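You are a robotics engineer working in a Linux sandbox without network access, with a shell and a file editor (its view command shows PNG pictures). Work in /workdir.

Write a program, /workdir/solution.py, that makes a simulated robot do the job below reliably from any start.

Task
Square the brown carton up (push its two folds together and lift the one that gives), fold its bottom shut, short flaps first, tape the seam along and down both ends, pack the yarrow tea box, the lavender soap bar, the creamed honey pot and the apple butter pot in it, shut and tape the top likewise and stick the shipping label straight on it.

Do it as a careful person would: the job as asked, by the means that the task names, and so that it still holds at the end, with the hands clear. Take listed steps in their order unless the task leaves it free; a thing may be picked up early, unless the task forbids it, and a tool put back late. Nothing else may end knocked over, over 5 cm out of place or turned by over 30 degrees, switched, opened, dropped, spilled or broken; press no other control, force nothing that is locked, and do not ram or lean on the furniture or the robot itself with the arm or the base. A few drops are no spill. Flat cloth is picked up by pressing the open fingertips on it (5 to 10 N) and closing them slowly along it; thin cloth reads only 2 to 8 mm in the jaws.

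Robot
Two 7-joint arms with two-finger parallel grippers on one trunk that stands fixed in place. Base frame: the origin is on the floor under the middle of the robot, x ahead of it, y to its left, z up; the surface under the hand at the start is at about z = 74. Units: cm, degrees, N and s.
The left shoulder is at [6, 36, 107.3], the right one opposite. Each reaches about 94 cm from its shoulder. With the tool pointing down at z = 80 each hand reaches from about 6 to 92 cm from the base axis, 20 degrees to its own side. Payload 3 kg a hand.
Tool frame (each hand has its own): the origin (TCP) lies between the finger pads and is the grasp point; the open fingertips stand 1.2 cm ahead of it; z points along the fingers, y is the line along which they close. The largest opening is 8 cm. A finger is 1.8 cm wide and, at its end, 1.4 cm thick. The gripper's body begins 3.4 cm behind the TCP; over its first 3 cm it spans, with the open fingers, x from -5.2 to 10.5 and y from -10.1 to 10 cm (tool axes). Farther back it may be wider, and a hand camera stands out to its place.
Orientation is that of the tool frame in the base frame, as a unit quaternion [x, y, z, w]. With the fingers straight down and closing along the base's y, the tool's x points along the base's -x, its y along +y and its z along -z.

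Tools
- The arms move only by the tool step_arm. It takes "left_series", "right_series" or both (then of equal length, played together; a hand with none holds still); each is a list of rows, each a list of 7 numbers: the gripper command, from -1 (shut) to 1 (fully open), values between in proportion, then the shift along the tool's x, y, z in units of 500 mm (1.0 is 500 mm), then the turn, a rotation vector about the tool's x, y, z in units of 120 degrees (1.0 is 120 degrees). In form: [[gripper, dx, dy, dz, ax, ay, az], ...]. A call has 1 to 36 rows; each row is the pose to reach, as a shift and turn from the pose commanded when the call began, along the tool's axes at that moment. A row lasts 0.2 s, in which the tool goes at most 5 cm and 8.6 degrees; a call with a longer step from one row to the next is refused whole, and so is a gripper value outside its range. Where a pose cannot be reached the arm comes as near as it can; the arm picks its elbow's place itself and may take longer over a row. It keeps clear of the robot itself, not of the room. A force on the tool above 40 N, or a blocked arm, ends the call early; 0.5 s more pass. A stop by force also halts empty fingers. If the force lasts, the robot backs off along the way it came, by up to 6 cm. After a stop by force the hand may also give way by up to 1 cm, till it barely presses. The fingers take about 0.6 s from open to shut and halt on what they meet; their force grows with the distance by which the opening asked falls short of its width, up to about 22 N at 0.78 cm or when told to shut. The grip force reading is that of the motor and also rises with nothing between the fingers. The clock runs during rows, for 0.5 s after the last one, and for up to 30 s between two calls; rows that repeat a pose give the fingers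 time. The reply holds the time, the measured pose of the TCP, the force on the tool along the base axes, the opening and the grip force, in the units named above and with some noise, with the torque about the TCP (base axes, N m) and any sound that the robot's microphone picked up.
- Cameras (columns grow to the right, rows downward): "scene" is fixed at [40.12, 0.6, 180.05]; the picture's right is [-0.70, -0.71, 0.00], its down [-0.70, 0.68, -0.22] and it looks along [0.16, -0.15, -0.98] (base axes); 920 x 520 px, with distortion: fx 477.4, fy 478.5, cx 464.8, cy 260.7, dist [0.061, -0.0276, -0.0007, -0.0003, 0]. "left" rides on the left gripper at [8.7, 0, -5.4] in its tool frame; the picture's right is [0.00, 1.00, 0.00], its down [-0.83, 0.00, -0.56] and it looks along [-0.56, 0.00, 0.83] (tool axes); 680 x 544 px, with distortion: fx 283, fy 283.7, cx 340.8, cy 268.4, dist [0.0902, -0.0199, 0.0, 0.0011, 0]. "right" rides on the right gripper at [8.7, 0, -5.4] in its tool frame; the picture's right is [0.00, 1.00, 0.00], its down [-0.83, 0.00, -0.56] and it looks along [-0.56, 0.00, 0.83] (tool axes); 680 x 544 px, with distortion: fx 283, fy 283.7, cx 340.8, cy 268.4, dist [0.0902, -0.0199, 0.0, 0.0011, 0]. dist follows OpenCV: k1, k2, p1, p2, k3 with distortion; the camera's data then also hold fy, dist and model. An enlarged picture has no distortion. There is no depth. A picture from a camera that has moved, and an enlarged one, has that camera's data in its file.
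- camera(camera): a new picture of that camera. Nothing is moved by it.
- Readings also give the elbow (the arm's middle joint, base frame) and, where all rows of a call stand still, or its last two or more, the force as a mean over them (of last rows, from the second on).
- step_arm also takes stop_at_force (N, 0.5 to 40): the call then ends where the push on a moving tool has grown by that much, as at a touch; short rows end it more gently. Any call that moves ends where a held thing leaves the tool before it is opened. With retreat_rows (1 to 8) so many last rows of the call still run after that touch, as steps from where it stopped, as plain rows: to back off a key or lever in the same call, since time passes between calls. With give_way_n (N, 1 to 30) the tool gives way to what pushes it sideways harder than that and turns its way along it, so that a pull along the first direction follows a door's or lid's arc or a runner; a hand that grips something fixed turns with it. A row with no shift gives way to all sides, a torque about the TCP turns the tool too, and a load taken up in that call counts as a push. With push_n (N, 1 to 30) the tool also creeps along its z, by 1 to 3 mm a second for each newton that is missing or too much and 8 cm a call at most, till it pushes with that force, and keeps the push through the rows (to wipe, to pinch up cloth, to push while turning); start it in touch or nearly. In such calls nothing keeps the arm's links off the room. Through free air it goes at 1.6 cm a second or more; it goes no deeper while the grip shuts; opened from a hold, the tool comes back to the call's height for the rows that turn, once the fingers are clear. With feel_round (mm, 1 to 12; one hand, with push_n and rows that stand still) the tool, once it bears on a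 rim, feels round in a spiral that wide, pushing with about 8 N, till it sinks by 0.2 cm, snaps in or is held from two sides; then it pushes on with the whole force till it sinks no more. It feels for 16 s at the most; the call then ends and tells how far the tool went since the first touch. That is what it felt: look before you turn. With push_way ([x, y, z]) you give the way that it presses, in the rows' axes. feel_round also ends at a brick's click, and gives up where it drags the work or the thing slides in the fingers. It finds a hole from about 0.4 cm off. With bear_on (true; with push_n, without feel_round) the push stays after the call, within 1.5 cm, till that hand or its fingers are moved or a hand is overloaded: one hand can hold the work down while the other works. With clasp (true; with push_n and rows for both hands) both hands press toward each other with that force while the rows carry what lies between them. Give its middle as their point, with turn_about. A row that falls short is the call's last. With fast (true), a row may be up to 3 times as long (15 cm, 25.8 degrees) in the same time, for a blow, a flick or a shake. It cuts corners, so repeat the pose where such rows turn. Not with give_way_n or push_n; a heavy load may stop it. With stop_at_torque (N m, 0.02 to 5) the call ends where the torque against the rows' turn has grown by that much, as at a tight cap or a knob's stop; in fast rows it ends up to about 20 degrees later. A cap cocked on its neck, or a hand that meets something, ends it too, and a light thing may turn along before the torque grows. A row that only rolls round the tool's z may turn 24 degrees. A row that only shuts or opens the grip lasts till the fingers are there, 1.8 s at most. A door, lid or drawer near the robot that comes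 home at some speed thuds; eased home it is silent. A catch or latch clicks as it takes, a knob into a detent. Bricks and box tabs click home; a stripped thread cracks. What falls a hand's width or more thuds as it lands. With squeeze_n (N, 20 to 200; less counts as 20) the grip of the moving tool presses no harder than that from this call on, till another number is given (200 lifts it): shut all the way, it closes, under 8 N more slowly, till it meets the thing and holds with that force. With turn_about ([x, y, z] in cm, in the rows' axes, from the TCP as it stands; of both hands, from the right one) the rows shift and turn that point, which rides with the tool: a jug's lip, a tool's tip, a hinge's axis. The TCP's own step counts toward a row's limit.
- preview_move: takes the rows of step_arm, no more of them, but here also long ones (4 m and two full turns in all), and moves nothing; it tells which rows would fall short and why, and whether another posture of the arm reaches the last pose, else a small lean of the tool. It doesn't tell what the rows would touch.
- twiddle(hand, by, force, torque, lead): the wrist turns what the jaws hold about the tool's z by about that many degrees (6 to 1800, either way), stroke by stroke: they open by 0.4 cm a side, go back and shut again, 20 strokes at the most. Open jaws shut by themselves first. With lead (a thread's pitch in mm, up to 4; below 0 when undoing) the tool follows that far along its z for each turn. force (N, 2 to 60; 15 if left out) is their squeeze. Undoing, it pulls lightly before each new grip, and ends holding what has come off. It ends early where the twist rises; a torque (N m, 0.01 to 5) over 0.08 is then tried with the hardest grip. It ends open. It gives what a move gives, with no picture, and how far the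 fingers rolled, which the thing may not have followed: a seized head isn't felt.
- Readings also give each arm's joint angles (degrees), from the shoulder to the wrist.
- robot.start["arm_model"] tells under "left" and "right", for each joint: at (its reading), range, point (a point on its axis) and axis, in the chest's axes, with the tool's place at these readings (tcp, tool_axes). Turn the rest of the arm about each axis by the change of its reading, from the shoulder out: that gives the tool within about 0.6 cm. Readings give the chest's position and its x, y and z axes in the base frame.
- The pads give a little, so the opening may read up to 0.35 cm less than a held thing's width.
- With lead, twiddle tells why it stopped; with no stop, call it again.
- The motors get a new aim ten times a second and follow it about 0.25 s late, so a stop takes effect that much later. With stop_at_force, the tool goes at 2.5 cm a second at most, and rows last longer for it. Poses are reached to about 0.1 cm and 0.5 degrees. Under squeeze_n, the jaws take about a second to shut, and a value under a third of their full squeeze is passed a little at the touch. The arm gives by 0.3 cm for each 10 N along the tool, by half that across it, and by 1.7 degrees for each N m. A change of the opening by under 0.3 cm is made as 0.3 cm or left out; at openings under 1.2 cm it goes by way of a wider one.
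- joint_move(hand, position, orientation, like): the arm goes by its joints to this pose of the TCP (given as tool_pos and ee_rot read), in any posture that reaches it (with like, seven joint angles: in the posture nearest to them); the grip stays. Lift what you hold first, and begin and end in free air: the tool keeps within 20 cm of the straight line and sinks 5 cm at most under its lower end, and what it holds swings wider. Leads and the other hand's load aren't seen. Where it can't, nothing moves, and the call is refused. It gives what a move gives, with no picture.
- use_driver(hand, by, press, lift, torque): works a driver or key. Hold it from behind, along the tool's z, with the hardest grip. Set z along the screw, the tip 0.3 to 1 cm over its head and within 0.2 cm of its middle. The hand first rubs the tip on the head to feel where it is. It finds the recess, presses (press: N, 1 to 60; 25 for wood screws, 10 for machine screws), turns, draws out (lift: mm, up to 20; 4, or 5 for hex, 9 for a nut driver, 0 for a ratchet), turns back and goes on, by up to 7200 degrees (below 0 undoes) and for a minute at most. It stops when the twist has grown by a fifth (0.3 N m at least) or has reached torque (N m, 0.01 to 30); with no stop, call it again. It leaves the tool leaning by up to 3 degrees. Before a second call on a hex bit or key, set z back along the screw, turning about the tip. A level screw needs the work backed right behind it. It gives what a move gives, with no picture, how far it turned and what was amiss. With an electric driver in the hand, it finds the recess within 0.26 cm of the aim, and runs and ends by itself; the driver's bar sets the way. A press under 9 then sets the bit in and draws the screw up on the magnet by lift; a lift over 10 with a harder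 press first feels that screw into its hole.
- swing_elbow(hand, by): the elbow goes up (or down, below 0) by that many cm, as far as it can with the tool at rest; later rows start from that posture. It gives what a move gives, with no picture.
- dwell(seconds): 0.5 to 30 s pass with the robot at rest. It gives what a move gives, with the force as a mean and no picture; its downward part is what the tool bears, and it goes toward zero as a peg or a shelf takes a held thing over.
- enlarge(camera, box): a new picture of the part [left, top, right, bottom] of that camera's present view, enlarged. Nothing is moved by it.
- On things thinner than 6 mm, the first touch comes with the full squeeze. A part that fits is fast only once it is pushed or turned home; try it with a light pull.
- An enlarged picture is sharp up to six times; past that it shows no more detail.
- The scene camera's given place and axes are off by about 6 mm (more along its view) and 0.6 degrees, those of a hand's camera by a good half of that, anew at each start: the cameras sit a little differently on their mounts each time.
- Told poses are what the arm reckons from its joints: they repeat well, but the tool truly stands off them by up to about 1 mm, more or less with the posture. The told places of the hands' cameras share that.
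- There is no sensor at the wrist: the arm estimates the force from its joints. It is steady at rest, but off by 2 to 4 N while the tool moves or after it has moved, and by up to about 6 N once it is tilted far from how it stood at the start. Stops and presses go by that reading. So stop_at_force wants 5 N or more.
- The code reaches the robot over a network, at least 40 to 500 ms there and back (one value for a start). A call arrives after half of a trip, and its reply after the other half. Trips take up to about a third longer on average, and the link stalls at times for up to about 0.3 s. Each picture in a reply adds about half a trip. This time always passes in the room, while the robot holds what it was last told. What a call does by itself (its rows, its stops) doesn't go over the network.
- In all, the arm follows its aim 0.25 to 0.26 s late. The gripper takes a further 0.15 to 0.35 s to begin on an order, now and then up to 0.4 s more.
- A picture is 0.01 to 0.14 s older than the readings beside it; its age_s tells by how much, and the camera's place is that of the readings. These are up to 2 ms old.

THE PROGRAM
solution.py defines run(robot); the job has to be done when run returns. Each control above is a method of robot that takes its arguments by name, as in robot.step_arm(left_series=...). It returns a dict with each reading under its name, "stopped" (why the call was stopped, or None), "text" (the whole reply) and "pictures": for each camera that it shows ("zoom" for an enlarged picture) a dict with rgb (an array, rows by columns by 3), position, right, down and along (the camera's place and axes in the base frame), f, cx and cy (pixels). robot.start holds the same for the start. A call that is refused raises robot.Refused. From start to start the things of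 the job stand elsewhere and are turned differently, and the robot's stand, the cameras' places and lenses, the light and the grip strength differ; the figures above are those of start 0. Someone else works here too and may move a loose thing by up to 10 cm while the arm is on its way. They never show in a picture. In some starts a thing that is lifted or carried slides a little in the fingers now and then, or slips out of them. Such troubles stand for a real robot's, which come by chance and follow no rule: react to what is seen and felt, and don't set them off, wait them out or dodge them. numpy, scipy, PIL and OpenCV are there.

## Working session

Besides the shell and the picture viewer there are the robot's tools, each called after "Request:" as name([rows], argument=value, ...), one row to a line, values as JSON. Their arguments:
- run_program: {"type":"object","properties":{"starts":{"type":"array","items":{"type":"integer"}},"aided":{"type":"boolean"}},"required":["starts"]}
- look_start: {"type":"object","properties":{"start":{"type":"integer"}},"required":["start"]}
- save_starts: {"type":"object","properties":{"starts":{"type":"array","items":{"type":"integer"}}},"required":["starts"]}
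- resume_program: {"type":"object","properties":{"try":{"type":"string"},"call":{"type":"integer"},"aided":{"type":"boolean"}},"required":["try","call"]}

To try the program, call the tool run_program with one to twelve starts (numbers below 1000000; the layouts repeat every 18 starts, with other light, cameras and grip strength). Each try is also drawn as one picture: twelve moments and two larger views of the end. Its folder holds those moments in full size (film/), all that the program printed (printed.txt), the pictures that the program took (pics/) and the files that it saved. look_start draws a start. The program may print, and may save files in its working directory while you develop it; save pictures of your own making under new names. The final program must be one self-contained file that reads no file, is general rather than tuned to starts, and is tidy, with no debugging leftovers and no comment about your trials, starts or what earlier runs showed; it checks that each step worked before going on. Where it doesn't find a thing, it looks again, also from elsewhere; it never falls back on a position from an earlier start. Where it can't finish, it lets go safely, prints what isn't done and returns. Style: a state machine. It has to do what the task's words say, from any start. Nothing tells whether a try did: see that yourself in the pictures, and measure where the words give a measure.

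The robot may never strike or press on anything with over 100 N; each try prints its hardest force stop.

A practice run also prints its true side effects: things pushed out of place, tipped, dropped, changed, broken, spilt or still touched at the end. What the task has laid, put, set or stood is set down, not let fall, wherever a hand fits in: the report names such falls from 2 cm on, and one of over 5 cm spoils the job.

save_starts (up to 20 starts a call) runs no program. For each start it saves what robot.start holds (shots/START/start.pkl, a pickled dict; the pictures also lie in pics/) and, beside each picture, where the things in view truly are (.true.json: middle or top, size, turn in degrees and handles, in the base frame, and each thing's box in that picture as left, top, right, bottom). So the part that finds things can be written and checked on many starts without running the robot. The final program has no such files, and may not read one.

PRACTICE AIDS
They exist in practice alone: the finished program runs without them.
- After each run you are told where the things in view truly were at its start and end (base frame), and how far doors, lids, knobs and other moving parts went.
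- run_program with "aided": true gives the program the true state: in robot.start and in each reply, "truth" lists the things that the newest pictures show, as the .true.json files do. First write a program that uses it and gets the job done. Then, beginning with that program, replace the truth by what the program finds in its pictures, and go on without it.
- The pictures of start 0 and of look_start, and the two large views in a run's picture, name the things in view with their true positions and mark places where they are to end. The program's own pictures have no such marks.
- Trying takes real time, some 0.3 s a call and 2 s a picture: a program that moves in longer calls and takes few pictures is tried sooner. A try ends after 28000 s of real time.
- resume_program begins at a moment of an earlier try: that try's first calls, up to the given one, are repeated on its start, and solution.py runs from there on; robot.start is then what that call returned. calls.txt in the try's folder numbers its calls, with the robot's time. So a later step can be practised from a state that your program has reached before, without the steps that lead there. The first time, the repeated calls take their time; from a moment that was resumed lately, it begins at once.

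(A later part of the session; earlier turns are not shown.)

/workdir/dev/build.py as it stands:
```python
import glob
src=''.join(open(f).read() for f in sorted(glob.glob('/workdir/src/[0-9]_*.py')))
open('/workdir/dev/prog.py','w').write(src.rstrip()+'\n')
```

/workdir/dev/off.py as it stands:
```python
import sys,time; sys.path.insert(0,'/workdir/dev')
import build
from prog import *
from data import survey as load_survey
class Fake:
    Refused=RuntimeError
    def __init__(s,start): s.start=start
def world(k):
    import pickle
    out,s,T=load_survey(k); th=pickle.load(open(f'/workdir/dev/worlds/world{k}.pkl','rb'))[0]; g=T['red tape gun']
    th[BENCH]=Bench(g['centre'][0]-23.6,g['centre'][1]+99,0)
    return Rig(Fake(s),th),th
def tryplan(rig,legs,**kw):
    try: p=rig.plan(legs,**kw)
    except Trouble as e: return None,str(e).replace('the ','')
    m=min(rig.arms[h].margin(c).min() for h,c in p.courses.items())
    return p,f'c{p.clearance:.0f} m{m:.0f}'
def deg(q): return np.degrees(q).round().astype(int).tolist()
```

```bash
cd /workdir; cat dev/wrap.py; cat dev/exp.py; cat dev/stub.py; cat dev/looks.py; ls runs | tail -20; ls runs/064_start81 | head -30
```

```text
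import sys,time,pickle,os,json; sys.path.insert(0,'/workdir/dev')
import prog
from prog import *
def true_carton(T,g):
    walls=[np.array(t['centre']) for n,t in T.items() if n=='brown carton' or (n.startswith('brown carton') and n.endswith('wall'))]
    flaps=[t for n,t in T.items() if n.endswith('flap')]
    if len(walls)+len(flaps)<3: return None
    def parts(c):
        B=replace(c,sealed=False).blocks(); return np.array([b.centre for b in B[::3]]),np.array([b.centre-b.axes[:,1]*FLAP/2-b.axes[:,2]*CARD/2 for i,b in enumerate(B) if i%3])
    def mk(v): return replace(g,x=v[0],y=v[1],yaw=v[2],corner=v[3])
    def res(v):
        W,H=parts(mk(v)); near=lambda P,p:(P-p)[np.linalg.norm(P-p,axis=1).argmin()]
        return np.concatenate([near(W,w) for w in walls]+[near(H,np.array(f['pivot'])) for f in flaps]+[[.001*(v[3]-g.corner)]])
    corners=[g.corner]+([T[n]['now'] for n in('brown carton right wall',) if n in T] if g.stance==LYING else [])
    r=min((least_squares(res,[g.x+dx,g.y+dy,g.yaw,c]) for c in corners for dx,dy in((0,0),(6,0),(-6,0),(0,6),(0,-6))),key=lambda r:r.cost)
    if np.sqrt(2*r.cost/(len(walls)+len(flaps)))>.7: return None
    c=mk(r.x); H=parts(c)[1]
    if g.stance!=LYING:
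        for f in flaps:
            i=np.linalg.norm(H-f['pivot'],axis=1).argmin()
            if i%2==0: c=replace(c,**{('right','far','left','near')[i//2]:f['now']})
    return c
def true_thing(n,T,g):
    if n==CARTON: return true_carton(T,g)
    t=T.get({GUN:'red tape gun',FEEDER:'shipping label'}.get(n,n))
    if t is None: return None
    y=t['yaw']+90*(n==FEEDER)
    if n in KINDS: return replace(g,x=t['centre'][0],y=t['centre'][1],yaw=g.yaw if KINDS[n].round else g.yaw+wrap(y-g.yaw,180),foot=t['foot_top_z'][0])
    return replace(g,x=t['centre'][0],y=t['centre'][1],yaw=y)
def short(t):
    if t is None: return '-'
    return ' '.join(f'{getattr(t,n):.{1 if n in("x","y","yaw","foot") else 0}f}' for n in tuple(t.FITTED+t.ANGLES)+(('foot',) if type(t) is Good else ()))
class Spy:
    def __init__(s,robot,log): s.r=robot; s.log=log; s.n=0; s.start=robot.start; s.Refused=robot.Refused; s.pics=[]; s.T={}; s.t=0
    def __getattr__(s,name):
        f=getattr(s.r,name)
        def g(**k):
            s.n+=1; r=f(**k); s.t=r.get('t',s.t)
            if name=='camera':
                s.pics.append((k['camera'],dict(r['pictures'][k['camera']]))); s.T.update({t['name']:t for t in r.get('truth',[])})
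            else:
                F=' '.join(f"{h[0]}F{np.round(r[h+'_ft_force']).astype(int).tolist()} w{r[h+'_width']:.2f}" for h in HANDS)
                heard=' '.join(l for l in r['text'].splitlines() if 'heard' in l)
                s.log(f"    #{s.n} t{s.t:.0f} {name} {''.join(h[0]+str(len(k.get(h+'_series',[]))) for h in HANDS if h+'_series' in k)}{k.get('hand','')} {F} {r['stopped'] or ''} {heard}"+(' REACH' if 'out of reach' in r['text'] else ''))
            return r
        return g
KEEP=('things','mounts','flat_site','fold_site','tape_site','packed','taped','label','in_way','pressed','carton_guesses','keep_out','needed','gun_home','new_tape')
class Dev(Job):
    HELP=False
    def views(s):
        s.robot.pics=[]; s.robot.T={}; v=Job.views(s); s.nl+=1
        pics=[(h,{**p,'rgb':cv2.imencode('.png',p['rgb'])[1]}) for h,p in s.robot.pics]
        s.rec=dict(pics=pics,T=dict(s.robot.T),balls=np.vstack([p for h in HANDS for p in s.rig.balls(h)]),things=dict(s.things),mounts={h:m.copy() for h,m in s.mounts.items()},state=s.now,call=s.robot.n)
        pickle.dump(s.rec,open(f'look_{s.nl:03d}.pkl','wb')); return v
    def look(s,*names,**kw):
        before=dict(s.things); t0=time.time(); lost=None; v=None
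        try: v=Job.look(s,*names,**kw)
        except Lost as e: lost=e
        for n in s.things:
            if n in names or s.things[n]!=before[n]:
                tr=true_thing(n,s.robot.T,before[n]); seen=s.things[n]
                bad=tr is not None and (lost is not None or not seen.is_near(tr,.7,3 if 'yaw' in seen.FITTED else 999) or any(abs(getattr(seen,a)-getattr(tr,a))>6 for a in seen.ANGLES))
                s.log(f"  look {s.nl} {n[:6]} seen {short(seen)} | true {short(tr)} | {time.time()-t0:.0f}s"+(' LOST' if lost else '')+(' BAD' if bad else ''))
                if bad and s.HELP: s.things[n]=tr; lost=None
        if lost: raise lost
        return v or []
    def find_carton(s,v):
        g=(s.carton_guesses or [s.carton])[-1]
        try: Job.find_carton(s,v); g=s.carton
        finally: s.log(f"  find {s.nl} carton {s.carton.stance} sealed {s.carton.sealed} seen {short(s.carton)} | true {short(true_thing(CARTON,s.robot.T,g))}")
    def approach(s,plan,*a):
        s.log(f'  plan c{plan.clearance:.1f} m{plan.margin:.0f}'); return Job.approach(s,plan,*a)
def run(robot,HELP=False,resume=None,stop_at=None):
    f=open('log.txt','w')
    def log(x): f.write(x+'\n'); f.flush()
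    spy=Spy(robot,log); j=Dev(spy) if not resume else None
    if resume:
        st=pickle.load(open(resume,'rb')); spy.start={**st['start'],**st['reading']}; j=Dev(spy); spy.n=st['n']
        j.things.update(st['things'])
        for k in KEEP[1:]: setattr(j,k,st[k])
        j.rig.aim,j.rig.opening=st['aim'],st['opening']
    j.log=log; j.nl=0; j.HELP=HELP; j.now=''; t0=time.time()
    def wrap_state(name):
        fn=getattr(j,name)
        def g():
            j.now=name; log(f'{name} call {spy.n} t{spy.t:.0f} real {time.time()-t0:.0f}')
            if stop_at and stop_at(name,j): j.finished=True; return g
            keep=lambda d:{k:v for k,v in d.items() if k not in('pictures','truth')}
            pickle.dump({**{k:getattr(j,k) for k in KEEP},'start':keep(spy.start),'reading':keep(j.rig.reading),'aim':j.rig.aim,'opening':j.rig.opening,'n':spy.n},open(f'state_{spy.n}.pkl','wb'))
            if name=='survey' and resume: return None
            try: return fn()
            except Trouble as e: log(f'  !! {type(e).__name__}: {e}'); raise
        g.__name__=name; setattr(j,name,g)
    for name in 'survey lay_out make_room open_up square stand spread fold_short fold_long tape turn pack stick press finish recover inspect put_gun_back move_aside'.split(): wrap_state(name)
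    j.run(); log(f'end call {spy.n} t{spy.t:.0f} real {time.time()-t0:.0f}')
# experiments from a resumed moment
import sys,pickle; sys.path.insert(0,'/workdir/dev')
from wrap import *
def setup(robot,state,look=None):
    st=pickle.load(open(state,'rb')); f=open('log.txt','w')
    def log(*x): f.write(' '.join(map(str,x))+'\n'); f.flush()
    spy=Spy(robot,log); spy.start={**st['start'],**robot.start}; j=Dev(spy); j.things.update(st['things'])
    for k in KEEP[1:]: setattr(j,k,st.get(k,st['things'].get(GUN) if k=='gun_home' else False))
    j.rig.opening=dict(st['opening']); j.log=log; j.nl=0; j.HELP=False; j.now=''
    return j,log
def angles(r): return ' '.join(f"{t['name'][13:].replace(' flap','').replace('bottom','b').replace('top','t')}:{t['now']:.0f}" for t in r.get('truth',[]) if 'now' in t and t['name'].startswith('brown'))
def snap(robot,name,cams=('scene',)):
    for c in cams: cv2.imwrite(f'{name}_{c}.png',robot.camera(camera=c)['pictures'][c]['rgb'][...,::-1])
import sys; sys.path.insert(0,'/workdir/dev')
import wrap
def run(robot): wrap.run(robot,HELP=False)
import sys,pickle,time,glob; sys.path.insert(0,'/workdir/dev')
import build
from wrap import *
def load(run,n):
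    d=glob.glob(f'/workdir/runs/{run}')[0]; r=pickle.load(open(f'{d}/look_{n:03d}.pkl','rb'))
    V=[View({**p,'rgb':cv2.imdecode(p['rgb'],1)},h,r['mounts'].get(h,np.zeros(6)),r['balls']) for h,p in r['pics']]
    return V,r
def draw(view,things,others=(),scale=1):
    im=(cv2.cvtColor(view.lab,cv2.COLOR_Lab2BGR)*255).clip(0,255).astype(np.uint8); im[~view.clear]//=2
    im=cv2.resize(im,None,fx=scale,fy=scale,interpolation=cv2.INTER_CUBIC)
    bl=[b for t in things for b in t.shapes()]+list(others)
    for t in things:
        p,w=t.edges(); s=view.sees(p,bl)
        if not s.any(): continue
        m=view.nearest_edges(p[s],w[s],0.15)[2]
        for q,mm in zip(view.project(p[s])[0],m): cv2.circle(im,tuple(((q+.5)*scale-.5).round().astype(int).tolist()),1,(0,255,0) if mm>.3 else (255,0,255),-1)
    return im
def sheet(ims,cols,out='/workdir/dev/m0.jpg',w=None):
    if w: ims=[cv2.resize(i,(w,i.shape[0]*w//i.shape[1]),interpolation=cv2.INTER_AREA) for i in ims]
    while len(ims)%cols: ims.append(0*ims[0])
    cv2.imwrite(out,np.vstack([np.hstack(ims[i:i+cols]) for i in range(0,len(ims),cols)]),[1,88])
if __name__=='__main__':
    ims=[]
    for a in sys.argv[2:]:
        n,_,name=a.partition(':'); V,r=load(sys.argv[1],int(n)); name=[k for k in r['things'] if k.startswith(name or 'carton')][0]
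        t=true_thing(name,r['T'],r['things'][name]) or r['things'][name]
        for v in V: im=draw(v,[t],shapes_of(r['things'],[name])); cv2.putText(im,f'{n} {v.hand}',(5,20),0,.7,(0,255,255),2); ims.append(im)
    sheet(ims,4 if len(ims)>4 else 2,w=500 if len(ims)>4 else None)
058_start49
058_start55
058_start62
058_start63
058_start64
058_start65
058_start66
059_start55
060_start55
061_start55
062_start55
063_start55
064_start74
064_start76
064_start77
064_start78
064_start81
064_start84
064_start86
064_start87
calls.txt
film
film.png
log.txt
look_001.pkl
look_002.pkl
look_003.pkl
look_004.pkl
look_005.pkl
look_006.pkl
look_007.pkl
look_008.pkl
look_009.pkl
look_010.pkl
look_011.pkl
look_012.pkl
look_013.pkl
look_014.pkl
look_015.pkl
look_016.pkl
look_017.pkl
look_018.pkl
look_019.pkl
look_020.pkl
look_021.pkl
look_022.pkl
look_023.pkl
look_024.pkl
look_025.pkl
look_026.pkl
```

```bash
sleep 420; cat /tmp/dry.txt | cut -c1-220 | tail -80; ps aux | grep dry.py | wc -l
```

```text
4
```

```bash
cd /workdir; grep -n 'call 10[0-9]\|call 9' runs/064_start81/log.txt | head; grep -A14 -B12 '^recover call 108' runs/064_start81/log.txt | cut -c1-200
```

```text
93:tape call 95 t326 real 938
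109:recover call 108 t361 real 1007
    #98 t337 joint_move left lF[0, -1, 0] w8.00 rF[-1, -2, -2] w4.41  
    #99 t340 joint_move left lF[1, 1, -1] w8.00 rF[-2, 1, 0] w4.41  
    #100 t343 joint_move left lF[1, 1, 2] w8.00 rF[-1, 1, 0] w4.41  
  look 21 tape g seen 65.4 -64.5 10.4 | true 65.4 -64.6 10.0 | 9s
  look 21 carton seen 58.6 -23.0 19.9 89 41 90 41 76 | true 58.7 -23.1 19.9 90 41 91 40 91 | 9s BAD
    #103 t348 step_arm r4 lF[0, 0, 2] w8.00 rF[-2, 0, 0] w4.41  
    #104 t350 step_arm r8 lF[0, 1, 3] w8.00 rF[-2, 1, -2] w4.41  
    #105 t353 step_arm r4 lF[0, 1, 3] w8.00 rF[-3, 1, -2] w2.18  
    #106 t357 step_arm r15 lF[0, 1, 3] w8.00 rF[0, 1, -7] w2.18  
    #107 t359 step_arm r4 lF[0, 1, 3] w8.00 rF[-1, 0, -7] w2.18  
    #108 t361 step_arm l21r21 lF[0, 2, 3] w8.00 rF[-1, 1, -2] w0.00 stopped in row 5 (right hand): the held thing left the tool; the commanded pose is now the measured one heard: thud
  !! Lost: a thing has slipped out of the fingers
recover call 108 t361 real 1007
    #109 t363 step_arm r4 lF[0, 2, 3] w8.00 rF[-1, 2, -2] w7.96  
    #110 t366 joint_move left lF[0, 1, -1] w8.00 rF[-1, 1, -2] w7.96  
    #111 t369 joint_move right lF[1, 1, -2] w8.00 rF[1, 1, -3] w7.96  
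    #114 t373 joint_move left lF[0, 0, 0] w8.00 rF[1, 3, -2] w7.96  
    #115 t376 joint_move right lF[1, 0, 1] w8.00 rF[2, 1, -3] w7.96  
  find 23 carton bottom up sealed False seen 58.6 -23.1 19.9 89 39 91 41 86 | true 58.8 -23.1 20.0 90 41 91 40 91
tape call 117 t376 real 1052
  plan c3.3 m18
    #118 t389 step_arm r4 lF[1, 0, 1] w8.00 rF[2, 2, -3] w4.37  
    #119 t392 joint_move right lF[-1, 0, 1] w8.00 rF[0, 1, -1] w4.37  
    #120 t395 joint_move left lF[0, 0, -2] w8.00 rF[0, 0, 0] w4.37  
    #121 t398 joint_move left lF[0, 0, 0] w8.00 rF[0, -3, 0] w4.37  
    #122 t400 joint_move left lF[0, 2, 0] w8.00 rF[0, -1, 0] w4.37  
  look 24 carton seen 58.6 -23.1 19.9 89 39 91 41 86 | true 58.7 -23.1 19.9 90 41 91 40 91 | 6s LOST BAD
```

```bash
sleep 100; cat /tmp/dry.txt | cut -c1-260 | tail -80; ps aux | grep dry.py | wc -l; cat /workdir/dev/dry.py; cat /workdir/dev/par.sh
```

```text
15 104s calls 305 looks 65 T925 [(67, -19, -90), (62, -13, 60), (62, -13, 20)] OK make_room SLIDE yarr c15m14,make_room c15m18 yarr,make_room SLIDE lave !creamed honey pot is in way,make_room c15m36 crea,make_room SLIDE lave !yarrow tea box is in way,make_room
0 58s calls 257 looks 50 T814 [(58, -22, -90), (57, -21, 60), (59, -24, 20)] OK make_room c13m45 yarr,make_room c17m47 appl,tape c4m11
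1 52s calls 245 looks 47 T786 [(54, -16, -90), (57, -21, 60), (57, -21, 20)] OK make_room c13m33 yarr,pack c1m27 yarr
2 63s calls 255 looks 47 T811 [(58, -22, -90), (57, -21, 60), (57, -21, 20)] OK make_room c4m17 lave,pack c2m11 lave
3 78s calls 256 looks 47 T816 [(58, -19, -90), (53, -25, 60), (53, -25, 20)] OK make_room c13m45 yarr
4 44s calls 239 looks 42 T776 [(50, -10, -90), (53, -17, 60), (55, -20, 20)] OK tape c4m11,tape c4m10,stick c11m7
5 35s calls 234 looks 44 T762 [(71, -16, -90), (62, -17, 60), (62, -17, 20)] OK 
6 40s calls 239 looks 45 T766 [(60, -19, -90), (59, -17, 60), (61, -20, 20)] OK make_room c16m19 yarr,pack c5m8 yarr
7 47s calls 248 looks 47 T795 [(63, -16, -90), (54, -21, 60), (56, -24, 20)] OK make_room c16m41 yarr
8 63s calls 251 looks 45 T802 [(58, -25, -90), (49, -29, 60), (49, -29, 20)] OK make_room c16m34 yarr
9 51s calls 238 looks 44 T775 [(63, -22, -90), (54, -21, 60), (56, -24, 20)] OK 
10 47s calls 237 looks 44 T773 [(54, -10, -90), (57, -21, 60), (57, -21, 20)] OK 
11 42s calls 244 looks 45 T785 [(59, -10, -90), (54, -21, 60), (56, -24, 20)] OK make_room c15m51 lave
12 77s calls 258 looks 48 T812 [(58, -22, -90), (53, -21, 60), (55, -24, 20)] OK make_room c12m24 yarr,make_room c13m38 appl,pack c4m11 lave
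13 61s calls 253 looks 49 T809 [(58, -16, -90), (57, -21, 60), (57, -21, 20)] OK make_room SLIDE yarr c16m55,make_room c15m49 lave
14 58s calls 266 looks 52 T835 [(63, -25, -90), (54, -21, 60), (56, -24, 20)] OK make_room c14m43 yarr,make_room SLIDE lave c14m20,make_room c17m47 appl,pack c1m5 lave
16 43s calls 237 looks 44 T773 [(59, -16, -90), (54, -21, 60), (56, -24, 20)] OK 
17 57s calls 247 looks 47 T795 [(49, -22, -90), (56, -21, 60), (59, -24, 20)] OK make_room c16m25 yarr
1
# kinematic dry run of the whole job on the fitted worlds
import sys,time,pickle; sys.path.insert(0,'/workdir/dev')
from off import *
import prog
class Sim:
    Refused=RuntimeError
    def __init__(s,start):
        s.start=start; s.r=dict(start); s.n=0; s.t=0; s.notes=[]
        rig=Rig(s,{}); s.arms=rig.arms; s.q={h:rig.posture(h) for h in HANDS}; s.aim={h:rig.pose(h) for h in HANDS}; s.w={h:8. for h in HANDS}
    def reply(s,stopped=None):
        r={'stopped':stopped,'text':''}; s.n+=1; s.t+=.7
        for h in HANDS:
            r[h+'_tool_pos']=s.aim[h].p; r[h+'_ee_rot']=Rotation.from_matrix(s.aim[h].R).as_quat(); r[h+'_joint angles']=np.degrees(s.q[h]); r[h+'_width']=s.w[h]; r[h+'_ft_force']=[0,0,0]
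        return r
    def step_arm(s,**k):
        for h in HANDS:
            a=s.aim[h]; rows=k.get(h+'_series',[]); assert len(rows)<=36; last=a
            for r in rows:
                p=Pose(a.p+a.R@np.array(r[1:4])*50,a.R@Rotation.from_rotvec(np.array(r[4:])*120,degrees=True).as_matrix())
                assert np.linalg.norm(p.p-last.p)<5 and np.linalg.norm(last.turn_to(p))<8.6; last=p
                s.arms[h].low[3]=.5; q,ok=s.arms[h].solve(p,s.q[h][None],8)
                if not ok[0]: return s.reply('out of reach '+h)
                s.q[h]=q[0]; s.aim[h]=p; w=(r[0]+1)*4; s.w[h]=w if w>0 else s.held
        s.t+=.2*max(len(k.get(h+'_series',[])) for h in HANDS)
        return s.reply()
    def dwell(s,seconds): s.t+=seconds; return s.reply()
    def joint_move(s,hand,position,orientation,like):
        s.q[hand]=np.radians(like); s.aim[hand]=s.arms[hand].pose(s.q[hand]); s.t+=2; return s.reply()
class Dry(Job):
    def views(s): return []
    def find_carton(s,v): s.things[CARTON]=(s.carton_guesses or [s.carton])[-1]; s.carton_guesses=[]
    def look(s,*n,**k): s.looks+=1; return []
    def take(s,hand,reach,width,**o): s.robot.held=width; return Job.take(s,hand,reach,width,**o)
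    def approach(s,plan,*a): s.log[-1]+=f' c{plan.clearance:.0f}m{plan.margin:.0f}'; return Job.approach(s,plan,*a)
    def slide_free(s,n): s.log[-1]+=' SLIDE '+n[:4]; return Job.slide_free(s,n)
    def carry_good(s,n,*a): s.log[-1]+=' '+n[:4]; return Job.carry_good(s,n,*a)
    def state_after(s,t,st):
        s.log[-1]+=f' !{t}'.replace('the ',''); n=Job.state_after(s,t,st); s.log.append(n.__name__); return n
    def next_state(s):
        st=Job.next_state(s); s.log.append(st.__name__[:9].replace('fold_','')); return st
Rig.creep=lambda s,h,step,b:2*step
prog.print=lambda *a:None
prog.locate=lambda g,*a,**k:g; prog.tape_shows=lambda *a:True; prog.is_there=lambda *a:False
import re
def brief(L):
    L=[l for l in L if not re.fullmatch(r'(lay_out|open_up|square|stand|spread|shor|long|tape|turn|stick|pack)? ?(c[2-9]m(1[2-9]|[2-9].)|c1.m..)?( ....)?|press|finish|inspect',l)]
    return ','.join(L)[:400]
for k in map(int,sys.argv[1:]):
    rig,th=world(k); sim=Sim(rig.robot.start); sim.held=0; prog.survey=lambda v,m:dict(th); j=Dry(sim); j.log=['']; j.looks=0; t0=time.time()
    j.run(); print(k,f'{time.time()-t0:.0f}s calls {sim.n} looks {j.looks} T{sim.t:.0f}',[(round(c.x),round(c.y),c.yaw) for c in (j.flat_site,j.fold_site,j.tape_site) if c],'OK' if not j.not_done() else 'FAIL',brief(j.log),flush=True)
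#!/bin/bash
# usage: par.sh script "args1" "args2"
export OMP_NUM_THREADS=1 OPENBLAS_NUM_THREADS=1; cd /workdir; python3 dev/build.py
python3 $1 $2 > /tmp/a.txt 2>&1 & sleep 2; python3 $1 $3 > /tmp/b.txt 2>&1; wait; cat /tmp/a.txt /tmp/b.txt
```

```bash
cd /workdir; python3 dev/build.py; cp dev/stub.py solution.py
```

```text
(no output)
```

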